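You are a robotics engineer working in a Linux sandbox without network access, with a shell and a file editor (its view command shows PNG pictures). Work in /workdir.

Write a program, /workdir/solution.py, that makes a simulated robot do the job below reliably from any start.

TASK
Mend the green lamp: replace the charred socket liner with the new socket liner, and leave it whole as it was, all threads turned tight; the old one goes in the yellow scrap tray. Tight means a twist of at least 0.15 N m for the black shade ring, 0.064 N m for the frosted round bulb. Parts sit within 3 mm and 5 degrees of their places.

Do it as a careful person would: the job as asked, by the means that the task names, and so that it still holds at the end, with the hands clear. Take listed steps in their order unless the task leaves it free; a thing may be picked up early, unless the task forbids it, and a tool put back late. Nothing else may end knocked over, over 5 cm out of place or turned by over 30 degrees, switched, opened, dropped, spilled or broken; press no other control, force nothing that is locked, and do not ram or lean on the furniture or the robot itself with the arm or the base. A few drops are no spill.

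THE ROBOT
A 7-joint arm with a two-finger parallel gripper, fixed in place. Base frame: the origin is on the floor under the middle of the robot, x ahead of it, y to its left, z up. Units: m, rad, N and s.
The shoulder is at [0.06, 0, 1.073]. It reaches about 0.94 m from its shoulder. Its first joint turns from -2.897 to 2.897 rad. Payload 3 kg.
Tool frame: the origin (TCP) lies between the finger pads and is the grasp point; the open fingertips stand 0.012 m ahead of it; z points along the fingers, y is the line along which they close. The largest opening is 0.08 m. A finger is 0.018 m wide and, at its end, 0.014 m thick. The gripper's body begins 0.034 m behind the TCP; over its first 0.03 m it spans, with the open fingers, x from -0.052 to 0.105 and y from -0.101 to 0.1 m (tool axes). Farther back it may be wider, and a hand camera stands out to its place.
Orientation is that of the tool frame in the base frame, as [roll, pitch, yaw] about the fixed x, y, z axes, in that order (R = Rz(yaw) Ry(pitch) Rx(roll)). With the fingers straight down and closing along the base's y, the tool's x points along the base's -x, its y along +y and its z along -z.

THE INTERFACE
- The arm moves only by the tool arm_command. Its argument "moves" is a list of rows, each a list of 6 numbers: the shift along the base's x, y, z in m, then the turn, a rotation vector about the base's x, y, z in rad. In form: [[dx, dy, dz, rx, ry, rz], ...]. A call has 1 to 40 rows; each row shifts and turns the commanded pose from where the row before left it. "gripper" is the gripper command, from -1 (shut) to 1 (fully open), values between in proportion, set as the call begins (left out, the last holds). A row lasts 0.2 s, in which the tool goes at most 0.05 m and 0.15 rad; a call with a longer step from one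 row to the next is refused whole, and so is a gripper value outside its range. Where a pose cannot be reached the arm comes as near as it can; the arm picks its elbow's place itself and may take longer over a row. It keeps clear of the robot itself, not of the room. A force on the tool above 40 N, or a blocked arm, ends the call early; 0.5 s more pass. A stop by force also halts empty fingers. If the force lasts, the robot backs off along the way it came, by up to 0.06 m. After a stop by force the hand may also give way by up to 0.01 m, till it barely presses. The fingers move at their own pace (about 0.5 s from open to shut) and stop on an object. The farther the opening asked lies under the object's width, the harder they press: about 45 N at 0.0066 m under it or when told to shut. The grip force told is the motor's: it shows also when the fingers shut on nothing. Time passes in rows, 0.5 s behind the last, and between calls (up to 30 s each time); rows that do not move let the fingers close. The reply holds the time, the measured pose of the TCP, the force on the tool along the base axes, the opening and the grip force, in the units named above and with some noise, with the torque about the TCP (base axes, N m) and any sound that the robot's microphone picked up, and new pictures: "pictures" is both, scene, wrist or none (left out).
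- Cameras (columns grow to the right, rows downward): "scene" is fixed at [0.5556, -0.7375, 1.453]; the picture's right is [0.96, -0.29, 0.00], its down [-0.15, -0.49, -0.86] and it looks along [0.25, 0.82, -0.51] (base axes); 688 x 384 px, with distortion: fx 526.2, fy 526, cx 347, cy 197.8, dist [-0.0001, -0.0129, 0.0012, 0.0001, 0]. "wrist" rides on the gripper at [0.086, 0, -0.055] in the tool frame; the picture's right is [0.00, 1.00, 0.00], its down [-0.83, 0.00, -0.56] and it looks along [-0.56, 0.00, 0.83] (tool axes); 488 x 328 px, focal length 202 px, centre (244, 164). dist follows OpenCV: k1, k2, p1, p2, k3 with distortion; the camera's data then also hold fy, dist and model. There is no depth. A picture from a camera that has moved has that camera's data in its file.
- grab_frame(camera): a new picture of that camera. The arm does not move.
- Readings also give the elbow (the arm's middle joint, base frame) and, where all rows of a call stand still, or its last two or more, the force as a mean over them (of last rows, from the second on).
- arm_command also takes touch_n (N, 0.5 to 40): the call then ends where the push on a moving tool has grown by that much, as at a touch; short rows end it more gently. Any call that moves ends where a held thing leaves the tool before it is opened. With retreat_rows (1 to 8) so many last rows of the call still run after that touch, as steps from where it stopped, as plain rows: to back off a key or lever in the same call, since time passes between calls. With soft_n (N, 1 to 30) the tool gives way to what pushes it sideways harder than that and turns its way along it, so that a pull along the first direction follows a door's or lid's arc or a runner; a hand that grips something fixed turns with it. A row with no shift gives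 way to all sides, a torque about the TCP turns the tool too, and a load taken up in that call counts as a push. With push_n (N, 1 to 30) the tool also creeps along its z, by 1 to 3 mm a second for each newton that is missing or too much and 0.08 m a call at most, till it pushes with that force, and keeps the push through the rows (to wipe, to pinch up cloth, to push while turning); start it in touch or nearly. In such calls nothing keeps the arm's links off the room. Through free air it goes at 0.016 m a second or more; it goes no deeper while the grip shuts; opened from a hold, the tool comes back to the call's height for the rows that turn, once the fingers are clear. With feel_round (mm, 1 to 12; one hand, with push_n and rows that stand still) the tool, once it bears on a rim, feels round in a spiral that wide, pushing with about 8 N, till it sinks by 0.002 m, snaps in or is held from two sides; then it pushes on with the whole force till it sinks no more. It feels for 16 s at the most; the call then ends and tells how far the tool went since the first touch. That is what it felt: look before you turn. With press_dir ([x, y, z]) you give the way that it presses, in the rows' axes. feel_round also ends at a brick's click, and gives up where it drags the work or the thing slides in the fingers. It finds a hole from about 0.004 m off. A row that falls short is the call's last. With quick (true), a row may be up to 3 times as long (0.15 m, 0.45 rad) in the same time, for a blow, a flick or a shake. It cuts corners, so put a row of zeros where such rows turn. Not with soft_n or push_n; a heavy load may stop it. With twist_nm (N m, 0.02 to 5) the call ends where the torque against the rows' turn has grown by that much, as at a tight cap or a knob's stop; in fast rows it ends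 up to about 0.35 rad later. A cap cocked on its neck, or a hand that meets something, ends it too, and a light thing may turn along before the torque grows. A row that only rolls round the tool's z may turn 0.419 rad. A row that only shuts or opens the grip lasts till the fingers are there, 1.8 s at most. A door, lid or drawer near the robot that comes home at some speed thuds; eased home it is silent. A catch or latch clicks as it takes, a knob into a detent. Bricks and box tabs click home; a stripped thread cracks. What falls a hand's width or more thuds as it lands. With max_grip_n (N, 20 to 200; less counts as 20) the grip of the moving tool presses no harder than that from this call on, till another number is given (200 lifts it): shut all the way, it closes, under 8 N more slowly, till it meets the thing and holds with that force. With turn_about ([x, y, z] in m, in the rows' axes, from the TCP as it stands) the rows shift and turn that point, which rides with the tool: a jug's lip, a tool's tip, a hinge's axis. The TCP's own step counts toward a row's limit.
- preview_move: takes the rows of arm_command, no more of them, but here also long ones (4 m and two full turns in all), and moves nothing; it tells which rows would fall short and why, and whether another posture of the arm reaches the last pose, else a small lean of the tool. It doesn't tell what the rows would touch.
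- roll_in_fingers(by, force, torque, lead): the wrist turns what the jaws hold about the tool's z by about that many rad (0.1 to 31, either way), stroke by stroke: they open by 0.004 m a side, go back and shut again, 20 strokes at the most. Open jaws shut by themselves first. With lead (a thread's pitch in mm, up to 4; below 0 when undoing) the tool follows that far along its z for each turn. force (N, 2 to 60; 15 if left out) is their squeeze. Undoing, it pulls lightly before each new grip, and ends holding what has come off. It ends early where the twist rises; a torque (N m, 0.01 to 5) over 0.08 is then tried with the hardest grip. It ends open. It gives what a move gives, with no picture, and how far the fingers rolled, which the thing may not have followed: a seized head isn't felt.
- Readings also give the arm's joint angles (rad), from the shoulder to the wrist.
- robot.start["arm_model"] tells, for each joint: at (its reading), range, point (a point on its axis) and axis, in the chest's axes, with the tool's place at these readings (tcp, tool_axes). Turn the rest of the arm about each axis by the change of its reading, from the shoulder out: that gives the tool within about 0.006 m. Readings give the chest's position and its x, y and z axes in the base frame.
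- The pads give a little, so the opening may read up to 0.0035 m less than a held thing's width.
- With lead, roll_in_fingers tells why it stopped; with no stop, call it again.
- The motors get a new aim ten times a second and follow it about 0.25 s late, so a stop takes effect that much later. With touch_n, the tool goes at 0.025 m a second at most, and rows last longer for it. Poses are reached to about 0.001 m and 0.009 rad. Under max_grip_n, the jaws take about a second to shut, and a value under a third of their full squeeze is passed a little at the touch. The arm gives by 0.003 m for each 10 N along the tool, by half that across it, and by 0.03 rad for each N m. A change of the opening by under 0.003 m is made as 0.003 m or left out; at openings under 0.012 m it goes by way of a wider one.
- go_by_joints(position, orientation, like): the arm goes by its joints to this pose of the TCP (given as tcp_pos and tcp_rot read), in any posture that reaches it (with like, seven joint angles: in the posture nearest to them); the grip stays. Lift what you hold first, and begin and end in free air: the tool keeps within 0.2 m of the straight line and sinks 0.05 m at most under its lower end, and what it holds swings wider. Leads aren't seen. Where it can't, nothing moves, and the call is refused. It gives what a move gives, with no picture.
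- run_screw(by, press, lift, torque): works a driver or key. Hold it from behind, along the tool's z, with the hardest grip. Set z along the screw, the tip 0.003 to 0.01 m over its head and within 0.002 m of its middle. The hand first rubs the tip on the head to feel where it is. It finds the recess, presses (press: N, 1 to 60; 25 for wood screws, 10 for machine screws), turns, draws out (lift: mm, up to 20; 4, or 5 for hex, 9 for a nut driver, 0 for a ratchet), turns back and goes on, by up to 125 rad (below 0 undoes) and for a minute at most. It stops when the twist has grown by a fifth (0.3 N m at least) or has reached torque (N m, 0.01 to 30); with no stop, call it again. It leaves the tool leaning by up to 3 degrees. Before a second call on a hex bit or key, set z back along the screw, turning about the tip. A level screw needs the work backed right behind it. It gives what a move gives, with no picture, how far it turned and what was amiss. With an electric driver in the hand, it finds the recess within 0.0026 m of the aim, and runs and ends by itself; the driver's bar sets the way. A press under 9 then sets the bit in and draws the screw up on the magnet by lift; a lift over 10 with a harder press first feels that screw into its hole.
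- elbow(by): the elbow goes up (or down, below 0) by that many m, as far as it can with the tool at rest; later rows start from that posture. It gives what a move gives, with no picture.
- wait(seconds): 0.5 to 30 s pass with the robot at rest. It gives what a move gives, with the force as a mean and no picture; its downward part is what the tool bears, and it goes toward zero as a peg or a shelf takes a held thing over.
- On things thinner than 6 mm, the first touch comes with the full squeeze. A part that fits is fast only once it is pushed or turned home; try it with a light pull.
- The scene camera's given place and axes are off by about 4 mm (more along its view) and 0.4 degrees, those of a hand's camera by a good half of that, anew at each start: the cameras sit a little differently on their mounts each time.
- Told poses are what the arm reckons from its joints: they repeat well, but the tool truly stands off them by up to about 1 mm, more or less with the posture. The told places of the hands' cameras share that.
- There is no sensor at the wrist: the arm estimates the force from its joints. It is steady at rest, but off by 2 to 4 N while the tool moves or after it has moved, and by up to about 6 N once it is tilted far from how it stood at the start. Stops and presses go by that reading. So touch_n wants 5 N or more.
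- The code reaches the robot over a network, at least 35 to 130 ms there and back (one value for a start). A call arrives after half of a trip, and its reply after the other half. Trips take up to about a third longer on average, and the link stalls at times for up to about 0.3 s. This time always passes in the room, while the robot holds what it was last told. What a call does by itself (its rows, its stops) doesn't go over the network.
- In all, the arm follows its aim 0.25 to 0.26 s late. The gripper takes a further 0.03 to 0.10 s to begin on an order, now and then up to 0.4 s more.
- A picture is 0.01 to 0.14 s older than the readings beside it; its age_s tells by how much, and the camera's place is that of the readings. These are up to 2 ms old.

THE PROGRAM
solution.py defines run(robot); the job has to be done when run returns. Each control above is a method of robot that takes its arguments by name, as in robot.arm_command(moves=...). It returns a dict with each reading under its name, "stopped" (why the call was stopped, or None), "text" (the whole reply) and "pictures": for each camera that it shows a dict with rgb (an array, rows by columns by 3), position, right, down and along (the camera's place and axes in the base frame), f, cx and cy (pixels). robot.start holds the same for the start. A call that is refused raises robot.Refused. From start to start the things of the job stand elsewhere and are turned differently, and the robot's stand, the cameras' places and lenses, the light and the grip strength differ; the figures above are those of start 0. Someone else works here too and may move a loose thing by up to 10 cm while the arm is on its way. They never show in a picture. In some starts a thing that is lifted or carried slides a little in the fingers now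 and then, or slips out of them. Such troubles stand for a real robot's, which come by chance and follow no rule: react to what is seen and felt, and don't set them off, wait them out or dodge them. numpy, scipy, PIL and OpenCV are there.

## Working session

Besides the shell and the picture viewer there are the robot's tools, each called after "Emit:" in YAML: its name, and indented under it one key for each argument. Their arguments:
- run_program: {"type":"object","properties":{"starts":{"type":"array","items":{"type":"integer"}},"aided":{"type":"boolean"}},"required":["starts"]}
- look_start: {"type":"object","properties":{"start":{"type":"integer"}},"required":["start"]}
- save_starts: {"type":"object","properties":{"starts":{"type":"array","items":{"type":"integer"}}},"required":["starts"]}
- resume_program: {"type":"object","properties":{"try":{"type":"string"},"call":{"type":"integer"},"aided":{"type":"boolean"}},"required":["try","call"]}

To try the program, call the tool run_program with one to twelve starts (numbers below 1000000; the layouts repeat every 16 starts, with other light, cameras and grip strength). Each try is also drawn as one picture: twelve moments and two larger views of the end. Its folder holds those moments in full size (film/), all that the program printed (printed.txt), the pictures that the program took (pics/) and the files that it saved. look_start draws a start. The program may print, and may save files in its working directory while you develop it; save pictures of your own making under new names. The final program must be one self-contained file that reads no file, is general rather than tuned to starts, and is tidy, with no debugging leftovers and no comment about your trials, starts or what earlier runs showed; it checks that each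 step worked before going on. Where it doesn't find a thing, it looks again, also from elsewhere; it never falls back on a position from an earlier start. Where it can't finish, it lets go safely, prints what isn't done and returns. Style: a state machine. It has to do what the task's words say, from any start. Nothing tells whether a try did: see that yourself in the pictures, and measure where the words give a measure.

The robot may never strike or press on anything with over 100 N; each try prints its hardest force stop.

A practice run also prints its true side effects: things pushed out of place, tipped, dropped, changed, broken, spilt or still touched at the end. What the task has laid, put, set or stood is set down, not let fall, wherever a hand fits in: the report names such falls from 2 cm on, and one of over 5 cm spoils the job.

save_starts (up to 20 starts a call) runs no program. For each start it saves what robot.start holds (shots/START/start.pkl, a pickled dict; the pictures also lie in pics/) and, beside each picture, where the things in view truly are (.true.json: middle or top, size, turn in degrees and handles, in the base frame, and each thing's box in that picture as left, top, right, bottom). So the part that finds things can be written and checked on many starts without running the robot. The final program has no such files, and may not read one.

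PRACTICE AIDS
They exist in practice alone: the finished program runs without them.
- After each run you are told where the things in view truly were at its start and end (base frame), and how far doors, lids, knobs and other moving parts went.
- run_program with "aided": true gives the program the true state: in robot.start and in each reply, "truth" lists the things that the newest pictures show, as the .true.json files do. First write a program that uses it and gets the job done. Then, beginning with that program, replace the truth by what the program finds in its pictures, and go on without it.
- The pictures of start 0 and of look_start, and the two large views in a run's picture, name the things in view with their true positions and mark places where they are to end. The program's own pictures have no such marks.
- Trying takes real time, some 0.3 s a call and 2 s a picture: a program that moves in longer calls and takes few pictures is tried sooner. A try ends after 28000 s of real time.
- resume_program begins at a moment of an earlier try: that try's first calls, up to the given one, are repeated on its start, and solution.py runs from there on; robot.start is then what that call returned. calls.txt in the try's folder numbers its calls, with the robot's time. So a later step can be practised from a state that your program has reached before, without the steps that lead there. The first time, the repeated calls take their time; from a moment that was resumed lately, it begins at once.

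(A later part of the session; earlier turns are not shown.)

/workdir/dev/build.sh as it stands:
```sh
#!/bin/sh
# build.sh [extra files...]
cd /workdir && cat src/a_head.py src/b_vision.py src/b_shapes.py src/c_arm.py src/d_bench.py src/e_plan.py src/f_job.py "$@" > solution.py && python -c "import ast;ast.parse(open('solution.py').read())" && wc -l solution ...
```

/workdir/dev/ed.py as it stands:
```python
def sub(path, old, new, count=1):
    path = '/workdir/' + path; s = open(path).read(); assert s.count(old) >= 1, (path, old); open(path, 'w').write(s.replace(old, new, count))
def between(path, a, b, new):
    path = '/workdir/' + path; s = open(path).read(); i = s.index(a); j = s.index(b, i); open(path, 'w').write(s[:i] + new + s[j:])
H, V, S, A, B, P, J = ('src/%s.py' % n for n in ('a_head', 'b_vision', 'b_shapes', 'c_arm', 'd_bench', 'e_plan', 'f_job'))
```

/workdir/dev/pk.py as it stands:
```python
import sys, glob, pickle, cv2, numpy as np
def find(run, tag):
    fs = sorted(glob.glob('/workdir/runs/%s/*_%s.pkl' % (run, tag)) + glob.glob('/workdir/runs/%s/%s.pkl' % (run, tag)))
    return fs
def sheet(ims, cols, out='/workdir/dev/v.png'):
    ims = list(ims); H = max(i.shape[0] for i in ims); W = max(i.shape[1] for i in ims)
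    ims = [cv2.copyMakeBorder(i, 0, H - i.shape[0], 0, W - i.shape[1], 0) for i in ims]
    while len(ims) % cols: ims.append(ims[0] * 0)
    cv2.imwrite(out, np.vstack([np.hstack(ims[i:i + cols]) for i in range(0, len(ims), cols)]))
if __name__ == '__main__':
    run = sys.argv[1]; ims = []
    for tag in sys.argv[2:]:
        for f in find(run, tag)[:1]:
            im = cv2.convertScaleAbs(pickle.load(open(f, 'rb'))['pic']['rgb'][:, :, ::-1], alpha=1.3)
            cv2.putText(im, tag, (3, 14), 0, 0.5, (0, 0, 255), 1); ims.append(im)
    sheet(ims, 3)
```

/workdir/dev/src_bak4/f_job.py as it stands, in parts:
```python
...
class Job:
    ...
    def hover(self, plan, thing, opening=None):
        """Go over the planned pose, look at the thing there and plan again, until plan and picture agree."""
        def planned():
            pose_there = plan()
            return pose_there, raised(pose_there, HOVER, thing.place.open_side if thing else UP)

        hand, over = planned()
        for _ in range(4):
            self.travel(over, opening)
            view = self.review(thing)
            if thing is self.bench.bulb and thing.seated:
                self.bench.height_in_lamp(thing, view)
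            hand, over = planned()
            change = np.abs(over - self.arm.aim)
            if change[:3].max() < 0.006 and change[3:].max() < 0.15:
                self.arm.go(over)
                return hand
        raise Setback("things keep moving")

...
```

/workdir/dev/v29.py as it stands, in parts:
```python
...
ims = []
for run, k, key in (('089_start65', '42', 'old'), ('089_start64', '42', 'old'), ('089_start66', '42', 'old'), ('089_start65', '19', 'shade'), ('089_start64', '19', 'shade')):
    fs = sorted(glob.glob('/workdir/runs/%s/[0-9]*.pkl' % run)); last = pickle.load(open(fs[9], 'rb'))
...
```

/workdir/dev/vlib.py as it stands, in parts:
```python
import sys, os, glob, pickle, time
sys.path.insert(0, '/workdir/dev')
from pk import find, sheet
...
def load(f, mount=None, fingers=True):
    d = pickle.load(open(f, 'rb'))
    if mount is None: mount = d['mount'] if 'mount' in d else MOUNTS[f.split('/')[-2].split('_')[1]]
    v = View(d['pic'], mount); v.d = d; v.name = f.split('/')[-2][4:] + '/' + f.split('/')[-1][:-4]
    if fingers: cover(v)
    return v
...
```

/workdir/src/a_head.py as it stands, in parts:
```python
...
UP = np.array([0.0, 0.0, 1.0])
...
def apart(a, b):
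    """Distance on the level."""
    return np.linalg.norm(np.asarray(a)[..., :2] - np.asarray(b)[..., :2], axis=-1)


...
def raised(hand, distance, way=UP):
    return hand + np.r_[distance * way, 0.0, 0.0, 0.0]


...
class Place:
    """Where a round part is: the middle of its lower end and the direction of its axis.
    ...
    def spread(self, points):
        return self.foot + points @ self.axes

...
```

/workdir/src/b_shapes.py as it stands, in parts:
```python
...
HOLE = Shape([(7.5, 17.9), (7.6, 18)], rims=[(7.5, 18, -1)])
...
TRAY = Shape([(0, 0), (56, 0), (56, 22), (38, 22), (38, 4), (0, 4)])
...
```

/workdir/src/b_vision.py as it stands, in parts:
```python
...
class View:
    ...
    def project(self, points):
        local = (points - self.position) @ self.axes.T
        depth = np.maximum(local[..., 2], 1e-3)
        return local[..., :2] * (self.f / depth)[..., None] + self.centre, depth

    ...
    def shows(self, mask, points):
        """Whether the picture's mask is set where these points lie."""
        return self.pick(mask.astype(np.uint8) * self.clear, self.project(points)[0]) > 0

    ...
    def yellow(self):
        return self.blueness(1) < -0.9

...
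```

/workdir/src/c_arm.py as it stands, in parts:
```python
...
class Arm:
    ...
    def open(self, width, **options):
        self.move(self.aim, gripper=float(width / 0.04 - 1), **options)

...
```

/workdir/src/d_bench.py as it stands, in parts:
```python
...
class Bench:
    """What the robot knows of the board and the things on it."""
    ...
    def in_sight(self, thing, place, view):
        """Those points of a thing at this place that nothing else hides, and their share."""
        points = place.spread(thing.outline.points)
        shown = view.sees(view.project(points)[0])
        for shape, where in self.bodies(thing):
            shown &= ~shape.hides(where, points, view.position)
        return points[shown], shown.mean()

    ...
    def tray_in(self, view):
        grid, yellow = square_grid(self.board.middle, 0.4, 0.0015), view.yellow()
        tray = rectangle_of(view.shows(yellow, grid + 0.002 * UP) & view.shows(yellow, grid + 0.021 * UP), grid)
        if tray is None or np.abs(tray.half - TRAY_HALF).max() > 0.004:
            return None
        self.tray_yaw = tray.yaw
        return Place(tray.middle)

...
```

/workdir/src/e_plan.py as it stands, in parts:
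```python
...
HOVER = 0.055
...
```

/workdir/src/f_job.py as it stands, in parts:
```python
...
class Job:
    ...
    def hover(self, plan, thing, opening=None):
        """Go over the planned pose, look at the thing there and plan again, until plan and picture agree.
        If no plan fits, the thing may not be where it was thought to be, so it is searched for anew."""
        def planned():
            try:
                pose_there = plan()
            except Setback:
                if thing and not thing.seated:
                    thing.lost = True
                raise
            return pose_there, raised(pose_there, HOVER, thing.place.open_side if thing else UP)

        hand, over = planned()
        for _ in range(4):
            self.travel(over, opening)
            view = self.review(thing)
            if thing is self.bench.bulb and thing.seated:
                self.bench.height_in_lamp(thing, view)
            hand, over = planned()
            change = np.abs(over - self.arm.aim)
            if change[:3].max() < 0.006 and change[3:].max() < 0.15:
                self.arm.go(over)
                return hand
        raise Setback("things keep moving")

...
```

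Emit:
run_program:
  starts: [80,79,77,84]
  aided: true

```text
start 80: the program ran to its end; ended at 318 s after 165 calls; force stops 0; side effects: none; picture: runs/111_start80/film.png
truly, at the start (base frame, m): new socket liner middle [0.552, 0.433, 0.768], turned 11.0 degrees; green enamel shade middle [0.636, 0.297, 0.831], turned -45.0 degrees; opal lamp dome middle [0.636, 0.297, 0.886], turned -45.0 degrees; yellow scrap tray top [0.783, 0.136, 0.755], turned 45.0 degrees
truly, at the end (base frame, m): new socket liner middle [0.636, 0.297, 0.822], turned 10.0 degrees; green enamel shade middle [0.682, 0.439, 0.777], turned -44.0 degrees; opal lamp dome middle [0.437, 0.473, 0.798], turned -45.0 degrees; brass socket shell middle [0.682, 0.439, 0.77], turned -44.0 degrees; black shade ring middle [0.682, 0.439, 0.772], turned -44.0 degrees; frosted round bulb middle [0.699, 0.198, 0.789], turned -66.0 degrees; charred socket liner middle [0.783, 0.137, 0.772], turned -45.0 degrees; yellow scrap tray top [0.784, 0.136, 0.755], turned 45.0 degrees; green lamp base middle [0.636, 0.297, 0.795], turned -45.0 degrees; lamp repair board middle [0.682, 0.357, 0.754], turned -45.0 degrees; brown lamp plug middle [0.781, 0.282, 0.758], turned 45.0 degrees; brown lamp cord middle [0.826, 0.265, 0.754]; yellow scrap tray middle [0.784, 0.136, 0.762], turned -45.0 degrees
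FAULT bulb_out drop moved [ 0.  0. -6.] tilt 0
t=145 Trying to unscrew the bulb: emulated slip
t=150 bulb_out searched bulb: [0.636 0.297 0.915] -> [0.636 0.297 0.832] lean 0.00
MOVED bulb_out:bulb block [-0.053 -0.008  0.   ]
t=171 bulb_out searched bulb block: [0.646 0.19  0.752] -> [0.699 0.199 0.752] lean 0.00
FAULT shade_off drop moved [ 0.  0. -1.] tilt 0
t=206 Trying to pull the shell off, with shade and ring: emulated slip
t=210 shade_off searched shade: [0.636 0.296 0.873] -> [0.637 0.297 0.807] lean 0.00
MOVED old_liner_out:scrap tray [ 0.015 -0.03   0.   ]
MOVED new_liner_in:new liner [0.001 0.1   0.   ]
t=269 new_liner_in searched new liner: [0.553 0.534 0.75 ] -> [0.553 0.433 0.751] lean 0.00
MOVED shade_on:shade [0.041 0.076 0.   ]
t=292 Trying to put the shell back, with shade and ring: there is no way to grip the shade
t=297 Trying to put the shell back, with shade and ring: there is no way to grip the shade
t=301 Trying to put the shell back, with shade and ring: there is no way to grip the shade
t=304 Trying to put the shell back, with shade and ring: there is no way to grip the shade
t=306 Trying to put the shell back, with shade and ring: there is no way to grip the shade
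t=309 Trying to put the shell back, with shade and ring: there is no way to grip the shade
t=311 Trying to put the shell back, with shade and ring: there is no way to grip the shade
t=314 Trying to put the shell back, with shade and ring: there is no way to grip the shade
Not done: put the shell back, with shade and ring; press the shell home and tighten the ring; screw the bulb in tight; put the dome back; check the lamp and the tray
t=318 calls 165 pics 34

start 79: the program ran to its end; ended at 190 s after 73 calls; force stops 0; side effects: none; picture: runs/111_start79/film.png
truly, at the start (base frame, m): new socket liner middle [0.506, 0.619, 0.768], turned -64.0 degrees; green enamel shade middle [0.636, 0.509, 0.831], turned -45.0 degrees; opal lamp dome middle [0.636, 0.509, 0.886], turned -45.0 degrees; yellow scrap tray top [0.783, 0.348, 0.755], turned 45.0 degrees
truly, at the end (base frame, m): new socket liner middle [0.506, 0.619, 0.768], turned -64.0 degrees; green enamel shade middle [0.636, 0.509, 0.831], turned -45.0 degrees; opal lamp dome middle [0.612, 0.679, 0.798], turned -45.0 degrees; brass socket shell middle [0.636, 0.509, 0.825], turned -45.0 degrees; black shade ring middle [0.636, 0.509, 0.827], turned -45.0 degrees; frosted round bulb middle [0.636, 0.509, 0.868], turned -66.0 degrees; yellow scrap tray top [0.783, 0.348, 0.755], turned 45.0 degrees; green lamp base middle [0.636, 0.509, 0.795], turned -45.0 degrees; lamp repair board middle [0.682, 0.569, 0.754], turned -45.0 degrees; brown lamp plug middle [0.781, 0.495, 0.758], turned 45.0 degrees; brown lamp cord middle [0.826, 0.478, 0.754]; yellow scrap tray middle [0.783, 0.348, 0.762], turned -45.0 degrees
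FAULT bulb_out drop moved [ 0.  0. -6.] tilt 0
t=147 Trying to unscrew the bulb: emulated slip
t=151 bulb_out searched bulb: [0.635 0.509 0.897] -> [0.636 0.509 0.83 ] lean 0.00
MOVED bulb_out:bulb block [-0.034  0.083  0.   ]
t=167 Trying to unscrew the bulb: there is no way to set the bulb down
t=170 Trying to unscrew the bulb: there is no way to set the bulb down
t=172 Trying to unscrew the bulb: there is no way to set the bulb down
t=173 Trying to unscrew the bulb: there is no way to set the bulb down
t=175 Trying to unscrew the bulb: there is no way to set the bulb down
t=177 Trying to unscrew the bulb: there is no way to set the bulb down
t=178 Trying to unscrew the bulb: there is no way to set the bulb down
Not done: unscrew the bulb; pull the shell off, with shade and ring; put the charred liner in the scrap tray; fit the new liner; put the shell back, with shade and ring; press the shell home and tighten the ring; screw the bulb in tight; put the dome back; check the lamp and the tray
t=190 calls 73 pics 15

start 77: the program ran to its end; ended at 472 s after 226 calls; force stops 0; side effects: none; picture: runs/111_start77/film.png
truly, at the start (base frame, m): new socket liner middle [0.449, 0.504, 0.768], turned 28.0 degrees; green enamel shade middle [0.601, 0.403, 0.831], turned -45.0 degrees; opal lamp dome middle [0.601, 0.403, 0.886], turned -45.0 degrees; yellow scrap tray top [0.748, 0.242, 0.755], turned 45.0 degrees
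truly, at the end (base frame, m): green enamel shade middle [0.601, 0.403, 0.831], turned -49.0 degrees; opal lamp dome middle [0.479, 0.629, 0.798], turned -45.0 degrees; brass socket shell middle [0.601, 0.403, 0.825], turned -49.0 degrees; black shade ring middle [0.601, 0.403, 0.827], turned -54.0 degrees; frosted round bulb middle [0.664, 0.304, 0.789], turned -56.0 degrees; charred socket liner middle [0.749, 0.242, 0.772], turned -45.0 degrees; yellow scrap tray top [0.748, 0.242, 0.755], turned 45.0 degrees; green lamp base middle [0.601, 0.403, 0.795], turned -45.0 degrees; lamp repair board middle [0.647, 0.463, 0.754], turned -45.0 degrees; brown lamp plug middle [0.746, 0.388, 0.758], turned 45.0 degrees; brown lamp cord middle [0.791, 0.371, 0.754]; yellow scrap tray middle [0.748, 0.242, 0.762], turned -45.0 degrees
FAULT bulb_out drop moved [ 1.  0. -6.] tilt 0
t=153 Trying to unscrew the bulb: emulated slip
t=157 bulb_out searched bulb: [0.6   0.404 0.899] -> [0.601 0.403 0.83 ] lean 0.00
MOVED bulb_out:bulb block [0.017 0.03  0.   ]
t=179 bulb_out searched bulb block: [0.681 0.334 0.75 ] -> [0.664 0.305 0.75 ] lean 0.00
FAULT shade_off drop moved [ 0.  0. -1.] tilt 0
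t=213 Trying to pull the shell off, with shade and ring: emulated slip
t=218 shade_off searched shade: [0.601 0.403 0.884] -> [0.601 0.403 0.805] lean 0.00
MOVED old_liner_out:scrap tray [0.058 0.036 0.   ]
MOVED new_liner_in:new liner [0.069 0.049 0.   ]
t=282 new_liner_in searched new liner: [0.518 0.553 0.75 ] -> [0.45  0.504 0.751] lean 0.00
MOVED shade_on:shade [-0.007  0.045  0.   ]
t=312 shade_on searched shade: [0.605 0.597 0.75 ] -> [0.612 0.552 0.75 ] lean 0.00
FAULT shade_on drop moved [0. 0. 0.] tilt 0
t=346 Trying to put the shell back, with shade and ring: emulated slip
t=351 shade_on searched shade: [0.612 0.552 0.813] -> [0.612 0.552 0.75 ] lean 0.00
MOVED ring_tight:shade [ 0.019 -0.007  0.   ]
t=400 ring_tight searched shade: [0.62  0.396 0.804] -> [0.601 0.403 0.804] lean 0.00
MOVED bulb_in:bulb [-0.052  0.052  0.   ]
t=444 Trying to screw the bulb in tight: there is no way to grip the bulb
t=448 Trying to screw the bulb in tight: there is no way to grip the bulb
t=453 Trying to screw the bulb in tight: there is no way to grip the bulb
t=456 Trying to screw the bulb in tight: there is no way to grip the bulb
t=459 Trying to screw the bulb in tight: there is no way to grip the bulb
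t=462 Trying to screw the bulb in tight: there is no way to grip the bulb
t=464 Trying to screw the bulb in tight: there is no way to grip the bulb
t=467 Trying to screw the bulb in tight: there is no way to grip the bulb
Not done: screw the bulb in tight; put the dome back; check the lamp and the tray
t=472 calls 226 pics 44

start 84: the program ran to its end; ended at 288 s after 139 calls; force stops 0; side effects: none; picture: runs/111_start84/film.png
truly, at the start (base frame, m): new socket liner middle [0.504, 0.606, 0.768], turned -11.0 degrees; green enamel shade middle [0.636, 0.509, 0.831], turned -45.0 degrees; opal lamp dome middle [0.636, 0.509, 0.886], turned -45.0 degrees; yellow scrap tray top [0.783, 0.348, 0.755], turned 45.0 degrees
truly, at the end (base frame, m): new socket liner middle [0.504, 0.606, 0.768], turned -11.0 degrees; green enamel shade middle [0.408, 0.688, 0.777], turned -44.0 degrees; opal lamp dome middle [0.591, 0.703, 0.798], turned -45.0 degrees; brass socket shell middle [0.408, 0.688, 0.77], turned -44.0 degrees; black shade ring middle [0.408, 0.688, 0.772], turned -44.0 degrees; frosted round bulb middle [0.7, 0.41, 0.789], turned -66.0 degrees; charred socket liner middle [0.637, 0.509, 0.822], turned -45.0 degrees; yellow scrap tray top [0.783, 0.348, 0.755], turned 45.0 degrees; green lamp base middle [0.637, 0.509, 0.795], turned -45.0 degrees; lamp repair board middle [0.682, 0.569, 0.754], turned -45.0 degrees; brown lamp plug middle [0.781, 0.495, 0.758], turned 45.0 degrees; brown lamp cord middle [0.826, 0.477, 0.754]; yellow scrap tray middle [0.783, 0.348, 0.762], turned -45.0 degrees
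FAULT bulb_out drop moved [ 0.  1. -7.] tilt 0
t=147 Trying to unscrew the bulb: emulated slip
t=152 bulb_out searched bulb: [0.636 0.509 0.904] -> [0.637 0.51  0.831] lean 0.00
MOVED bulb_out:bulb block [0.006 0.032 0.   ]
t=175 bulb_out searched bulb block: [0.705 0.444 0.751] -> [0.699 0.411 0.751] lean 0.00
FAULT shade_off drop moved [-1.  0. -6.] tilt 0
t=214 Trying to pull the shell off, with shade and ring: emulated slip
t=218 shade_off searched shade: [0.637 0.51  0.874] -> [0.637 0.51  0.806] lean 0.00
MOVED old_liner_out:scrap tray [ 0.087 -0.019  0.   ]
t=260 Trying to put the charred liner in the scrap tray: there is no way to set the charred liner down
t=264 Trying to put the charred liner in the scrap tray: there is no way to set the charred liner down
t=267 Trying to put the charred liner in the scrap tray: there is no way to set the charred liner down
t=269 Trying to put the charred liner in the scrap tray: there is no way to set the charred liner down
t=271 Trying to put the charred liner in the scrap tray: there is no way to set the charred liner down
t=272 Trying to put the charred liner in the scrap tray: there is no way to set the charred liner down
t=274 Trying to put the charred liner in the scrap tray: there is no way to set the charred liner down
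t=276 Trying to put the charred liner in the scrap tray: there is no way to set the charred liner down
Not done: put the charred liner in the scrap tray; fit the new liner; put the shell back, with shade and ring; press the shell home and tighten the ring; screw the bulb in tight; put the dome back; check the lamp and the tray
t=288 calls 139 pics 27
```

```bash
cd /workdir; cat > dev/e43.py <<'EOF'
from ed import *
sub(J, '''        """Go over the planned pose, look at the thing there and plan again, until plan and picture agree."""
        def planned():
            pose_there = plan()
            return pose_there, raised(pose_there, HOVER, thing.place.open_side if thing else UP)
''', '''        """Go over the planned pose, look at the thing there and plan again, until plan and picture agree.
        If no plan fits, the thing may not be where it was thought to be, so it is searched for anew."""
        def planned():
            try:
                pose_there = plan()
            except Setback:
                if thing and not thing.seated:
                    thing.lost = True
                raise
            return pose_there, raised(pose_there, HOVER, thing.place.open_side if thing else UP)
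''')
EOF
cd dev && python e43.py && cd .. && grep -n "tries\[pending" src/f_job.py && sh dev/build.sh dev/hook.py dev/fault.py
```

```text
403:    while pending and tries[pending[0]] < 8:
1483 solution.py
```

Emit:
run_program:
  starts: [80,79,77,84]
  aided: true

```text
start 80: the program ran to its end; ended at 575 s after 271 calls; force stops 0; side effects: none; picture: runs/112_start80/film.png
truly, at the start (base frame, m): new socket liner middle [0.552, 0.433, 0.768], turned 11.0 degrees; green enamel shade middle [0.636, 0.297, 0.831], turned -45.0 degrees; opal lamp dome middle [0.636, 0.297, 0.886], turned -45.0 degrees; yellow scrap tray top [0.783, 0.136, 0.755], turned 45.0 degrees
truly, at the end (base frame, m): green enamel shade middle [0.637, 0.297, 0.831], turned -53.0 degrees; opal lamp dome middle [0.637, 0.297, 0.886], turned -45.0 degrees; charred socket liner middle [0.783, 0.136, 0.772], turned -45.0 degrees; yellow scrap tray top [0.784, 0.136, 0.755], turned 45.0 degrees; green lamp base middle [0.637, 0.297, 0.795], turned -45.0 degrees; yellow scrap tray middle [0.784, 0.136, 0.762], turned -45.0 degrees; brown lamp plug middle [0.781, 0.283, 0.758], turned 45.0 degrees; lamp repair board middle [0.682, 0.357, 0.754], turned -45.0 degrees; brown lamp cord middle [0.826, 0.265, 0.754]
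FAULT bulb_out drop moved [ 0.  0. -6.] tilt 0
t=150 Trying to unscrew the bulb: emulated slip
t=154 bulb_out searched bulb: [0.636 0.296 0.914] -> [0.636 0.297 0.832] lean 0.00
MOVED bulb_out:bulb block [-0.053 -0.008  0.   ]
t=176 bulb_out searched bulb block: [0.646 0.19  0.751] -> [0.699 0.199 0.751] lean 0.00
FAULT shade_off drop moved [ 0.  0. -2.] tilt 0
t=212 Trying to pull the shell off, with shade and ring: emulated slip
t=216 shade_off searched shade: [0.637 0.297 0.873] -> [0.637 0.297 0.807] lean 0.00
MOVED old_liner_out:scrap tray [ 0.015 -0.03   0.   ]
MOVED new_liner_in:new liner [0.001 0.1   0.   ]
t=274 new_liner_in searched new liner: [0.553 0.533 0.752] -> [0.553 0.432 0.751] lean 0.00
MOVED shade_on:shade [0.041 0.076 0.   ]
t=296 Trying to put the shell back, with shade and ring: there is no way to grip the shade
t=301 shade_on searched shade: [0.723 0.516 0.751] -> [0.682 0.439 0.752] lean 0.02
FAULT shade_on drop moved [-1.  0.  0.] tilt 0
t=324 Trying to put the shell back, with shade and ring: emulated slip
t=328 shade_on searched shade: [0.682 0.441 0.827] -> [0.682 0.439 0.752] lean 0.02
MOVED ring_tight:shade [-0.048 -0.062  0.   ]
t=366 ring_tight searched shade: [0.588 0.234 0.805] -> [0.638 0.298 0.805] lean 0.00
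MOVED bulb_in:bulb [0.038 0.057 0.   ]
t=420 bulb_in searched bulb: [0.737 0.254 0.752] -> [0.699 0.198 0.752] lean 0.00
MOVED dome_on:dome [0.038 0.057 0.   ]
t=527 dome_on searched dome: [0.474 0.529 0.751] -> [0.437 0.471 0.752] lean 0.00
FAULT dome_on drop moved [0. 1. 0.] tilt 0
t=543 Trying to put the dome back: emulated slip
t=548 dome_on searched dome: [0.436 0.471 0.823] -> [0.437 0.472 0.752] lean 0.00
t=575 check searched dome: [0.637 0.297 0.838] -> [0.637 0.297 0.839] lean 0.00
The lamp is mended, and the charred liner is in the scrap tray.
t=575 calls 271 pics 58

start 79: the program ran to its end; ended at 520 s after 334 calls; force stops 0; side effects: lp burnt on the floor; lp burnt was dropped, not set down; picture: runs/112_start79/film.png
truly, at the start (base frame, m): new socket liner middle [0.506, 0.619, 0.768], turned -64.0 degrees; green enamel shade middle [0.636, 0.509, 0.831], turned -45.0 degrees; opal lamp dome middle [0.636, 0.509, 0.886], turned -45.0 degrees; yellow scrap tray top [0.783, 0.348, 0.755], turned 45.0 degrees
truly, at the end (base frame, m): new socket liner middle [0.506, 0.619, 0.768], turned -64.0 degrees; green enamel shade middle [0.4, 0.679, 0.777], turned -44.0 degrees; opal lamp dome middle [0.611, 0.68, 0.798], turned -45.0 degrees; brass socket shell middle [0.4, 0.679, 0.77], turned -44.0 degrees; frosted round bulb middle [0.699, 0.41, 0.789], turned -68.0 degrees; yellow scrap tray top [0.794, 0.352, 0.755], turned 47.0 degrees; green lamp base middle [0.636, 0.509, 0.795], turned -45.0 degrees; lamp repair board middle [0.682, 0.569, 0.754], turned -45.0 degrees; brown lamp plug middle [0.781, 0.495, 0.758], turned 45.0 degrees; brown lamp cord middle [0.826, 0.477, 0.754]; yellow scrap tray middle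 [0.794, 0.352, 0.762], turned -43.0 degrees
FAULT bulb_out drop moved [-1.  0. -6.] tilt 0
t=152 Trying to unscrew the bulb: emulated slip
t=156 bulb_out searched bulb: [0.636 0.509 0.897] -> [0.636 0.509 0.83 ] lean 0.00
MOVED bulb_out:bulb block [-0.034  0.083  0.   ]
t=172 Trying to unscrew the bulb: there is no way to set the bulb down
t=176 bulb_out searched bulb block: [0.663 0.492 0.75 ] -> [0.698 0.41  0.75 ] lean 0.00
FAULT shade_off drop moved [ 0.  0. -7.] tilt 0
t=212 Trying to pull the shell off, with shade and ring: emulated slip
t=217 shade_off searched shade: [0.636 0.509 0.879] -> [0.636 0.509 0.805] lean 0.00
t=251 shade_off searched dome: [0.61 0.68 0.75] -> [0.61  0.678 0.748] lean 0.00
MOVED old_liner_out:scrap tray [ 0.049 -0.029  0.   ]
t=295 Trying to put the charred liner in the scrap tray: the charred liner does not come to rest where it should
t=324 Trying to put the charred liner in the scrap tray: the charred liner does not come to rest where it should
t=356 Trying to put the charred liner in the scrap tray: the charred liner does not come to rest where it should
t=386 Trying to put the charred liner in the scrap tray: the charred liner does not come to rest where it should
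t=416 Trying to put the charred liner in the scrap tray: the charred liner does not come to rest where it should
t=446 Trying to put the charred liner in the scrap tray: the charred liner does not come to rest where it should
t=476 Trying to put the charred liner in the scrap tray: the charred liner does not come to rest where it should
t=506 Trying to put the charred liner in the scrap tray: the charred liner does not come to rest where it should
Not done: put the charred liner in the scrap tray; fit the new liner; put the shell back, with shade and ring; press the shell home and tighten the ring; screw the bulb in tight; put the dome back; check the lamp and the tray
t=520 calls 334 pics 36

start 77: the program ran to its end; ended at 616 s after 280 calls; force stops 0; side effects: none; picture: runs/112_start77/film.png
truly, at the start (base frame, m): new socket liner middle [0.449, 0.504, 0.768], turned 28.0 degrees; green enamel shade middle [0.601, 0.403, 0.831], turned -45.0 degrees; opal lamp dome middle [0.601, 0.403, 0.886], turned -45.0 degrees; yellow scrap tray top [0.748, 0.242, 0.755], turned 45.0 degrees
truly, at the end (base frame, m): green enamel shade middle [0.601, 0.403, 0.831], turned -61.0 degrees; opal lamp dome middle [0.602, 0.402, 0.886], turned -45.0 degrees; charred socket liner middle [0.749, 0.242, 0.772], turned -45.0 degrees; yellow scrap tray top [0.748, 0.242, 0.755], turned 45.0 degrees; green lamp base middle [0.601, 0.403, 0.795], turned -45.0 degrees; yellow scrap tray middle [0.748, 0.242, 0.762], turned -45.0 degrees; brown lamp plug middle [0.746, 0.388, 0.758], turned 45.0 degrees; lamp repair board middle [0.647, 0.463, 0.754], turned -45.0 degrees; brown lamp cord middle [0.791, 0.371, 0.754]
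FAULT bulb_out drop moved [ 1.  0. -7.] tilt 0
t=155 Trying to unscrew the bulb: emulated slip
t=160 bulb_out searched bulb: [0.6   0.403 0.901] -> [0.601 0.403 0.83 ] lean 0.00
MOVED bulb_out:bulb block [0.017 0.03  0.   ]
t=183 bulb_out searched bulb block: [0.681 0.334 0.75 ] -> [0.664 0.305 0.75 ] lean 0.00
FAULT shade_off drop moved [-1.  0. -5.] tilt 0
t=220 Trying to pull the shell off, with shade and ring: emulated slip
t=224 shade_off searched shade: [0.601 0.402 0.887] -> [0.601 0.403 0.806] lean 0.00
MOVED old_liner_out:scrap tray [0.058 0.036 0.   ]
MOVED new_liner_in:new liner [0.069 0.049 0.   ]
t=289 new_liner_in searched new liner: [0.518 0.553 0.75 ] -> [0.45  0.504 0.75 ] lean 0.00
MOVED shade_on:shade [-0.007  0.045  0.   ]
t=319 shade_on searched shade: [0.605 0.599 0.75 ] -> [0.612 0.554 0.75 ] lean 0.00
FAULT shade_on drop moved [ 0.  0. -1.] tilt 0
t=347 Trying to put the shell back, with shade and ring: emulated slip
t=352 shade_on searched shade: [0.612 0.553 0.813] -> [0.613 0.552 0.75 ] lean 0.00
MOVED ring_tight:shade [ 0.019 -0.007  0.   ]
t=395 ring_tight searched shade: [0.621 0.396 0.804] -> [0.601 0.403 0.804] lean 0.00
MOVED bulb_in:bulb [-0.052  0.052  0.   ]
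t=451 Trying to screw the bulb in tight: there is no way to grip the bulb
t=456 bulb_in searched bulb: [0.612 0.356 0.75 ] -> [0.664 0.304 0.751] lean 0.00
MOVED dome_on:dome [-0.052  0.052  0.   ]
t=565 dome_on searched dome: [0.419 0.677 0.75 ] -> [0.471 0.625 0.75 ] lean 0.00
FAULT dome_on drop moved [ 1.  1. -1.] tilt 0
t=582 Trying to put the dome back: emulated slip
t=586 dome_on searched dome: [0.471 0.625 0.819] -> [0.472 0.626 0.75 ] lean 0.00
t=616 check searched dome: [0.602 0.403 0.837] -> [0.602 0.403 0.837] lean 0.00
The lamp is mended, and the charred liner is in the scrap tray.
t=616 calls 280 pics 57

start 84: the program ran to its end; ended at 631 s after 293 calls; force stops 0; side effects: none; picture: runs/112_start84/film.png
truly, at the start (base frame, m): new socket liner middle [0.504, 0.606, 0.768], turned -11.0 degrees; green enamel shade middle [0.636, 0.509, 0.831], turned -45.0 degrees; opal lamp dome middle [0.636, 0.509, 0.886], turned -45.0 degrees; yellow scrap tray top [0.783, 0.348, 0.755], turned 45.0 degrees
truly, at the end (base frame, m): green enamel shade middle [0.636, 0.509, 0.831], turned -60.0 degrees; opal lamp dome middle [0.637, 0.51, 0.886], turned -45.0 degrees; charred socket liner middle [0.782, 0.348, 0.772], turned -43.0 degrees; yellow scrap tray top [0.784, 0.348, 0.755], turned 45.0 degrees; green lamp base middle [0.636, 0.509, 0.795], turned -46.0 degrees; yellow scrap tray middle [0.784, 0.348, 0.762], turned -45.0 degrees; brown lamp plug middle [0.781, 0.495, 0.758], turned 45.0 degrees; lamp repair board middle [0.682, 0.569, 0.754], turned -45.0 degrees; brown lamp cord middle [0.826, 0.477, 0.754]
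FAULT bulb_out drop moved [ 0.  0. -6.] tilt 0
t=152 Trying to unscrew the bulb: emulated slip
t=157 bulb_out searched bulb: [0.636 0.509 0.905] -> [0.637 0.51  0.831] lean 0.00
MOVED bulb_out:bulb block [0.006 0.032 0.   ]
FAULT shade_off drop moved [ 0.  0. -3.] tilt 0
t=210 Trying to pull the shell off, with shade and ring: emulated slip
t=214 shade_off searched shade: [0.636 0.51  0.87 ] -> [0.637 0.509 0.806] lean 0.00
MOVED old_liner_out:scrap tray [ 0.087 -0.019  0.   ]
t=256 Trying to put the charred liner in the scrap tray: there is no way to set the charred liner down
t=260 old_liner_out searched scrap tray: [0.871 0.328 0.751] -> [0.785 0.347 0.751] lean 0.00
MOVED new_liner_in:new liner [-0.022  0.043  0.   ]
t=278 new_liner_in searched new liner: [0.483 0.649 0.752] -> [0.504 0.607 0.751] lean 0.00
MOVED shade_on:shade [0.06 0.02 0.  ]
t=305 shade_on searched shade: [0.469 0.709 0.751] -> [0.409 0.69  0.751] lean 0.00
t=323 shade_on searched dome: [0.599 0.697 0.751] -> [0.599 0.697 0.752] lean 0.00
FAULT shade_on drop moved [ 1.  0. -1.] tilt 0
t=342 Trying to put the shell back, with shade and ring: emulated slip
t=347 shade_on searched shade: [0.409 0.689 0.819] -> [0.409 0.69  0.751] lean 0.00
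MOVED ring_tight:shade [ 0.018 -0.034  0.   ]
t=390 ring_tight searched shade: [0.655 0.475 0.805] -> [0.637 0.509 0.805] lean 0.00
MOVED bulb_in:bulb [0.008 0.043 0.   ]
t=445 Trying to screw the bulb in tight: there is no way to grip the bulb
t=453 bulb_in searched bulb: [0.713 0.487 0.751] -> [0.705 0.444 0.752] lean 0.00
MOVED dome_on:dome [0.008 0.043 0.   ]
t=565 Trying to put the dome back: there is no way to grip the dome
t=570 dome_on searched dome: [0.608 0.74  0.752] -> [0.6   0.697 0.751] lean 0.01
FAULT dome_on drop moved [0. 0. 0.] tilt 0
t=588 Trying to put the dome back: emulated slip
t=599 dome_on searched dome: [0.599 0.698 0.823] -> [0.599 0.698 0.751] lean 0.00
t=631 check searched dome: [0.637 0.51  0.838] -> [0.637 0.51  0.839] lean 0.00
The lamp is mended, and the charred liner is in the scrap tray.
t=631 calls 293 pics 61
```

```bash
cd /workdir; grep -n -A14 "MOVED old_liner_out" runs/112_start79/log.txt | cut -c1-190; echo; grep -n -A12 "MOVED bulb_out" runs/112_start84/log.txt | cut -c1-190; grep -c . runs/112_start79/log.txt; grep "look" runs/112_start79/log.txt | sed -n '25,36p' | cut -c1-120
```

```text
88:  265 MOVED old_liner_out:scrap tray [ 0.049 -0.029  0.   ]
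89-  268   look 28 #127 [0.828, 0.316, 0.83, -0.784, 0.072, 0.17] w 0.0282 grip [-1.1 -0.8 22.2] [-0.006  0.002 -1.   ]
90-  268     review scrap tray | err base [-0.7, -0.5, -1.1] old [3.2, 1.0, 2.6] tilt 10
91-  274       #130 arm_ [0.8272, 0.3173, 0.796] 2.349 w 0.0282 F [1.1, -1.5, 1.0] Mz -0.05 stopped in row 10: the force on the tool changed by as much as w
92-  275       #131 arm_ [0.8273, 0.3175, 0.7957] 2.351 w 0.0282 F [0.3, -0.5, 0.3] Mz -0.01 stopped in row 3: the force on the tool changed by as much as wa
93-  277       #133 arm_ [0.8281, 0.3172, 0.7956] 2.349 w 0.0282 F [-0.4, -2.2, -0.3] Mz 0.05 stopped in row 3: the force on the tool changed by as much as wa
94-  278       #134 arm_ [0.8282, 0.3172, 0.7955] 2.351 w 0.0282 F [-1.2, -0.8, 1.4] Mz -0.01 stopped in row 3: the force on the tool changed by as much as wa
95-  280       #136 arm_ [0.8279, 0.3177, 0.7955] 2.349 w 0.0282 F [-1.2, -2.1, -0.3] Mz 0.0 stopped in row 3: the force on the tool changed by as much as wa
96-  281       #137 arm_ [0.8278, 0.3178, 0.7954] 2.351 w 0.0282 F [-1.5, -0.2, 0.3] Mz -0.05 stopped in row 2: the force on the tool changed by as much as wa
97-  283       #139 arm_ [0.8266, 0.3162, 0.7953] 2.349 w 0.0282 F [-0.2, -1.2, -0.2] Mz -0.01 stopped in row 3: the force on the tool changed by as much as wa
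98-  284       #140 arm_ [0.8267, 0.3164, 0.7948] 2.351 w 0.0278 F [0.7, -2.0, -0.3] Mz 0.03 stopped in row 3: the force on the tool changed by as much as wa
99-  287       #142 arm_ [0.827, 0.3189, 0.7948] 2.349 w 0.0278 F [-0.5, -1.6, 1.2] Mz 0.09 stopped in row 3: the force on the tool changed by as much as wa
100-  288       #143 arm_ [0.8271, 0.3191, 0.7947] 2.351 w 0.0278 F [-0.7, -1.0, 0.7] Mz -0.02 stopped in row 3: the force on the tool changed by as much as wa
101-  290       #145 arm_ [0.8258, 0.3174, 0.7947] 2.349 w 0.0277 F [0.0, -2.8, 0.7] Mz -0.04 stopped in row 3: the force on the tool changed by as much as wa
102-  291       #146 arm_ [0.8258, 0.3175, 0.7947] 2.351 w 0.0277 F [-0.4, -2.1, 0.9] Mz -0.12 stopped in row 3: the force on the tool changed by as much as wa

42:  172 MOVED bulb_out:bulb block [0.006 0.032 0.   ]
43-  178   look 17 #63 [0.705, 0.444, 0.86, -0.517, -0.002, 0.002] w 0.0438 grip [-0.2  0.2 54. ] [ 0.01 -0.   -1.  ]
44-  178     review bulb block | err base [0.6, 0.6, 0.1] bulb [0.2, -0.0, -0.0]
45-  184       #66 arm_ [0.7042, 0.4442, 0.8046] 2.616 w 0.0438 F [-0.2, -1.6, 1.6] Mz -0.13 stopped in row 14: the force on the tool changed by as much as w
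46-  185       #67 arm_ [0.7041, 0.4441, 0.8046] 2.616 w 0.0438 F [-0.4, -1.2, 0.7] Mz -0.15 stopped in row 3: the force on the tool changed by as much as wa
47-  188   look 18 #70 [0.704, 0.444, 0.859, -0.526, -0.002, 0.001] w 0.0617
48-  188     review bulb | err base [0.6, 0.6, 0.1] bulb [0.3, 0.2, -0.4]
49-  188 SHADE_OFF #70
50-  190   look 19 #72 [0.636, 0.51, 0.889, -0.517, -0.0, 0.0] w 0.0588
51-  190     review shade | err base [0.8, 0.4, 0.1] shade [0.8, 0.4, 0.1]
52-  195       #74 arm_ [0.6368, 0.5091, 0.833] 2.625 w 0.0588 F [-0.6, 0.1, 2.6] Mz -0.02 stopped in row 14: the force on the tool changed by as much as w
53-  196       #75 arm_ [0.6368, 0.5091, 0.8331] 2.625 w 0.0588 F [-0.3, -0.5, 0.3] Mz -0.14 stopped in row 2: the force on the tool changed by as much as wa
54-  202       #80 arm_ [0.6364, 0.5099, 0.8381] 2.622 w 0.0478 F [0.4, -0.9, -1.6] Mz -0.11  heard: pop
244
  251   look 25 #118 [0.455, 0.596, 1.04, 0.784, 0.002, -0.001] w 0.0605
  257   look 26 #120 [0.637, 0.508, 0.881, 0.133, -0.002, 0.002] w 0.0365
  265   look 27 #125 [0.636, 0.508, 0.881, 0.133, -0.0, 0.002] w 0.0282 grip [-0.8 -0.6 21.9] [-0.005  0.002 -1.   ]
  268   look 28 #127 [0.828, 0.316, 0.83, -0.784, 0.072, 0.17] w 0.0282 grip [-1.1 -0.8 22.2] [-0.006  0.002 -1.   ]
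  299   look 29 #153 [0.827, 0.317, 0.831, -0.782, 0.075, 0.163] w 0.0277 grip [ 1.2 -0.6 20.8] [-0.14  0.01 -0.99]
  329   look 30 #178 [0.828, 0.317, 0.829, -0.788, 0.195, 0.126] w 0.0277 grip [ 2.1 -0.4 20.8] [-0.167  0.004 -0.986]
  331   look 31 #180 [0.829, 0.316, 0.83, -0.529, 0.232, 0.081] w 0.0277 grip [ 2.4 -0.6 20.8] [-0.169  0.005 -0.986]
  360   look 32 #205 [0.829, 0.318, 0.829, -0.52, 0.232, 0.081] w 0.0277 grip [ 3.1 -0.7 19.8] [-0.216  0.002 -0.976]
  390   look 33 #230 [0.829, 0.318, 0.829, -0.526, 0.272, 0.065] w 0.0277 grip [ 4.3 -0.5 19.4] [-0.265  0.004 -0.964]
  420   look 34 #255 [0.829, 0.317, 0.828, -0.523, 0.305, 0.044] w 0.0277 grip [ 4.6 -0.7 18.2] [-0.259  0.008 -0.966]
  450   look 35 #280 [0.83, 0.318, 0.828, -0.524, 0.295, 0.049] w 0.0277 grip [ 4.6 -0.4 18.6] [-0.306  0.005 -0.952]
  480   look 36 #305 [0.829, 0.318, 0.828, -0.526, 0.335, 0.028] w 0.0277 grip [ 4.4 -0.5 18.7] [-0.306  0.003 -0.952]
```

```bash
cd /workdir; cat > /tmp/v.py <<'EOF'
import sys; sys.path.insert(0, '/workdir/dev')
from vlib import *
ims = []
for run, f, name in (('112_start79', '28', 'scrap tray'), ('112_start84', '17', 'bulb block'), ('112_start80', '2[6-9]', 'scrap tray'), ('089_start64', '15', 'bulb block')):
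    fs = sorted(glob.glob('/workdir/runs/%s/%s_*.pkl' % (run, f)))
    v = [x for x in map(load, fs) if x.d['held']][-1]; bel = v.d['beliefs']
    im = cv2.convertScaleAbs(v.d['pic']['rgb'][:, :, ::-1], alpha=1.3)
    sh = TRAY if 'tray' in name else HOLE
    for p in v.project(Place(bel[name][0]).spread(sh.points))[0]: cv2.circle(im, tuple(p.astype(int).tolist()), 1, (0, 0, 255), -1)
    cv2.putText(im, v.name, (3, 14), 0, 0.45, (255, 255, 0), 1); ims.append(im)
cv2.imwrite('/tmp/o.png', np.vstack([np.hstack(ims[:2]), np.hstack(ims[2:])]))
EOF
python /tmp/v.py
```

```text
Traceback (most recent call last):
  File "/tmp/v.py", line 6, in <module>
    v = [x for x in map(load, fs) if x.d['held']][-1]; bel = v.d['beliefs']
        ~~~~~~~~~~~~~~~~~~~~~~~~~~~~~~~~~~~~~~~~~^^^^
IndexError: list index out of range
```

View /tmp/o.png

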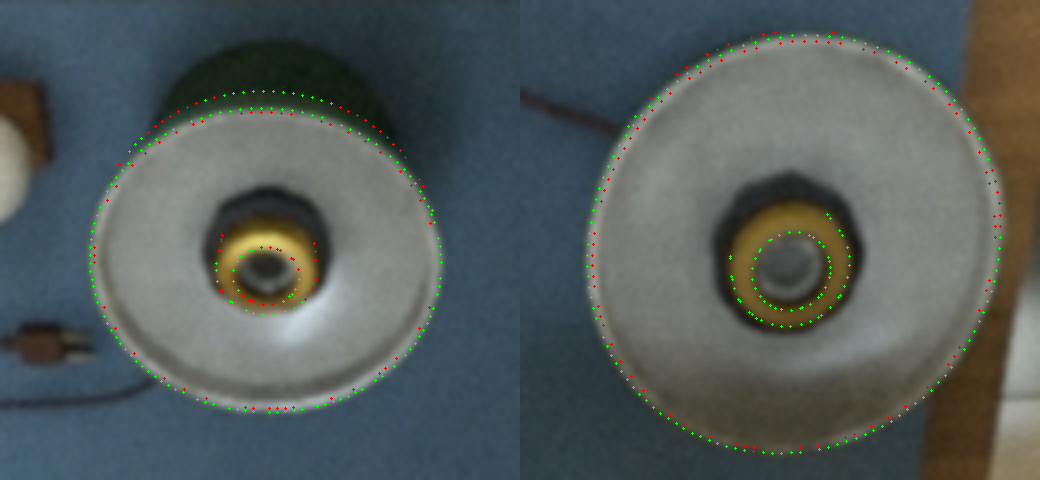

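```bash
cd /workdir; sed -i "s/('112_start80', '2\[6-9\]', 'scrap tray'), ('089_start64', '15', 'bulb block')/('112_start80', '*old_liner', 'scrap tray'), ('089_start64', '*bulb', 'bulb block')/" /tmp/v.py; python /tmp/v.py
```

```text
(no output)
```

View /tmp/o.png

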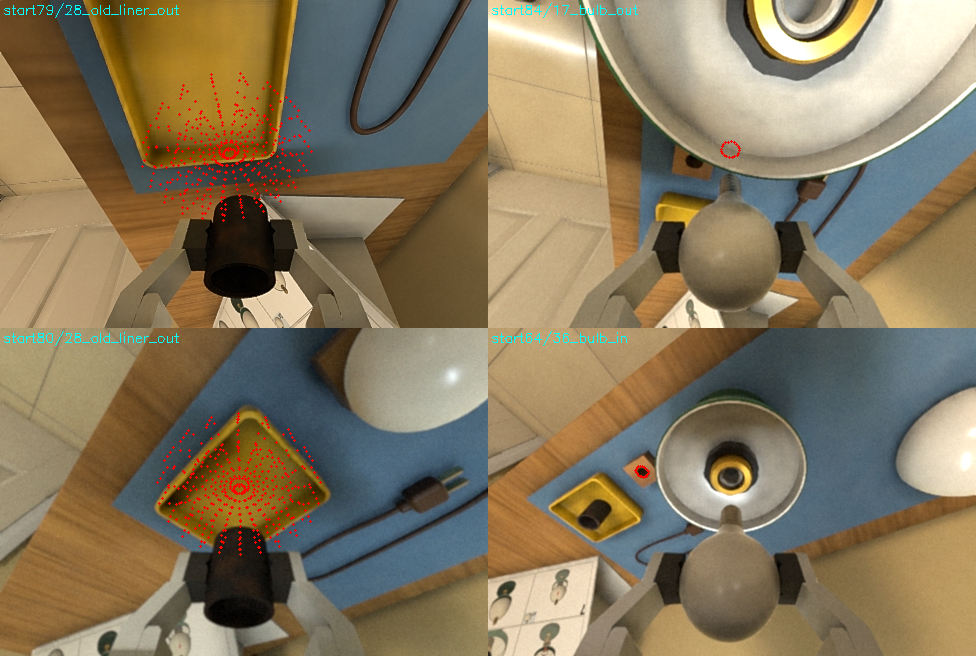

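```bash
cd /workdir; tail -8 runs/112_start79/log.txt | cut -c1-200; grep -n "taken_from" src/*.py dev/fault.py dev/resume.py | cut -c1-140; cat > dev/v31.py <<'EOF'
from vlib import *
import re
for run in sorted(glob.glob('/workdir/runs/089_*') + glob.glob('/workdir/runs/101_*') + glob.glob('/workdir/runs/112_*')):
    fs = sorted(glob.glob(run + '/[0-9]*.pkl')); last = pickle.load(open(fs[9], 'rb')); out = []
    views = [load(f, last['mount']) for f in fs if 'survey' in f]
    B = Bench(Place(last['beliefs']['lamp'][0] + 0.087 * UP), views)
    for f in fs[8:]:
        if 'old_liner' not in f and 'check' not in f: continue
        v = load(f); bel = v.d['beliefs']
        for t in B.things:
            ft, ax, t.seated, t.lost = bel[t.name]; t.place = Place(ft, ax)
        if 'check' not in f and not (v.d['held'] and apart(v.d['at'], B.tray.place.foot) < 0.06): continue
        pts, share = B.in_sight(B.tray, B.tray.place, v); y = v.yellow(); p = B.tray_in(v)
        floor = pts[apart(pts, B.tray.place.foot) < 0.03]
        out.append('%s %s sh%.2f all%.2f fl%.2f/%d' % (v.name.split('/')[1][:4], 'None' if p is None else '%.0f' % (1000 * apart(p.foot, B.tray.place.foot)), share, v.shows(y, pts).mean() if len(pts) else -1, v.shows(y, floor).mean() if len(floor) else -1, len(floor)))
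    print(run[-11:], ' | '.join(out[:3]))
EOF
cd dev; timeout 500 python v31.py
```

```text
  502       #323 arm_ [0.8279, 0.3179, 0.7915] 2.616 w 0.0277 F [-1.2, -0.7, 0.2] Mz 0.0 stopped in row 2: the force on the tool changed by as much as wa
  504       #325 arm_ [0.8279, 0.3192, 0.7915] 2.616 w 0.0277 F [-0.7, -0.2, 1.4] Mz -0.08 stopped in row 3: the force on the tool changed by as much as wa
  506       #326 arm_ [0.828, 0.3195, 0.7915] 2.616 w 0.0277 F [0.2, -2.4, 0.9] Mz -0.01 stopped in row 2: the force on the tool changed by as much as wa
  506   SETBACK the charred liner does not come to rest where it should
  507       #327 wait [0.8282, 0.3194, 0.7915] 2.616 w 0.0277 F [0.6, -2.3, 0.2] Mz -0.04 
  514       #330 arm_ [0.6348, 0.5081, 0.8605] -3.005 w 0.0277 F [-0.1, -0.8, 0.4] Mz 0.06 stopped in row 6: the force on the tool changed by as much as wa
  515       #331 arm_ [0.6347, 0.5084, 0.8602] -3.007 w 0.0277 F [0.5, -1.6, 0.1] Mz 0.09 stopped in row 2: the force on the tool changed by as much as wa
  517       #333 arm_ [0.6347, 0.5077, 0.9149] -3.007 w 0.0357 F [0.2, -0.4, 0.5] Mz -0.05  heard: thud
src/f_job.py:30:        self.bench = self.planner = self.taken_from = None
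src/f_job.py:170:        self.taken_from = arm.at.copy()
src/f_job.py:389:            self.travel(raised(self.taken_from, HOVER))
src/f_job.py:390:            arm.lower(self.taken_from[2] - 0.02)
src/f_job.py:392:            bench.release(self.taken_from)
dev/fault.py:34:    a.shut(part.force); job.taken_from = h
dev/resume.py:20:        if t.name == _D['held']: b.held, b.grip = t, t.place.seen_from(_D['at']); t.spin -= _D['at'][3]; job.taken_from = r
089_start59 23_o 3 sh0.99 all0.87 fl1.00/189 | 43_c 1 sh0.75 all0.76 fl0.88/78
089_start64 22_o 1 sh0.94 all0.86 fl1.00/189 | 42_c 1 sh0.76 all0.76 fl0.93/81
089_start65 22_o 1 sh0.95 all0.87 fl1.00/189 | 42_c 1 sh0.76 all0.77 fl0.95/81
089_start66 22_o 1 sh0.95 all0.88 fl1.00/189 | 42_c 1 sh0.76 all0.75 fl0.90/83
089_start67 22_o 1 sh0.93 all0.86 fl1.00/189 | 45_c 1 sh0.76 all0.74 fl0.90/80
089_start68 22_o 3 sh0.94 all0.87 fl1.00/189 | 43_c 1 sh0.75 all0.68 fl0.85/79
089_start69 22_o 1 sh0.97 all0.87 fl1.00/189 | 43_c 1 sh0.76 all0.75 fl0.92/79
089_start70 22_o 3 sh0.92 all0.84 fl1.00/189 | 45_c 0 sh0.75 all0.77 fl0.91/77
089_start71 43_c 1 sh1.00 all0.83 fl1.00/189
089_start72 22_o 2 sh0.93 all0.88 fl1.00/189 | 42_c 1 sh0.75 all0.76 fl0.95/77
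089_start75 22_o 1 sh0.99 all0.87 fl1.00/189 | 42_c 1 sh0.75 all0.76 fl0.91/78
089_start76 22_o 2 sh1.00 all0.88 fl1.00/189 | 42_c 2 sh0.75 all0.76 fl0.92/79
101_start76 31_o 2 sh1.00 all0.87 fl1.00/189 | 59_c 0 sh0.76 all0.75 fl0.89/81
101_start79 36_o 2 sh0.95 all0.86 fl1.00/189 | 64_c 3 sh0.75 all0.69 fl0.83/78
101_start80 
101_start87 31_o 2 sh0.94 all0.88 fl1.00/189 | 61_c 0 sh0.76 all0.75 fl0.91/81
112_start77 27_o 67 sh0.93 all0.22 fl0.06/189 | 28_o 1 sh0.94 all0.87 fl1.00/189 | 57_c 2 sh0.76 all0.71 fl0.82/82
112_start79 28_o None sh0.95 all0.59 fl0.78/189 | 29_o None sh0.95 all0.61 fl0.80/189 | 30_o None sh0.98 all0.63 fl0.86/189
112_start80 27_o 35 sh0.95 all0.77 fl1.00/189 | 28_o 1 sh0.94 all0.87 fl1.00/189 | 58_c 0 sh0.76 all0.76 fl0.94/82
112_start84 28_o 3 sh0.95 all0.87 fl1.00/189 | 61_c 2 sh0.76 all0.67 fl0.80/82
```

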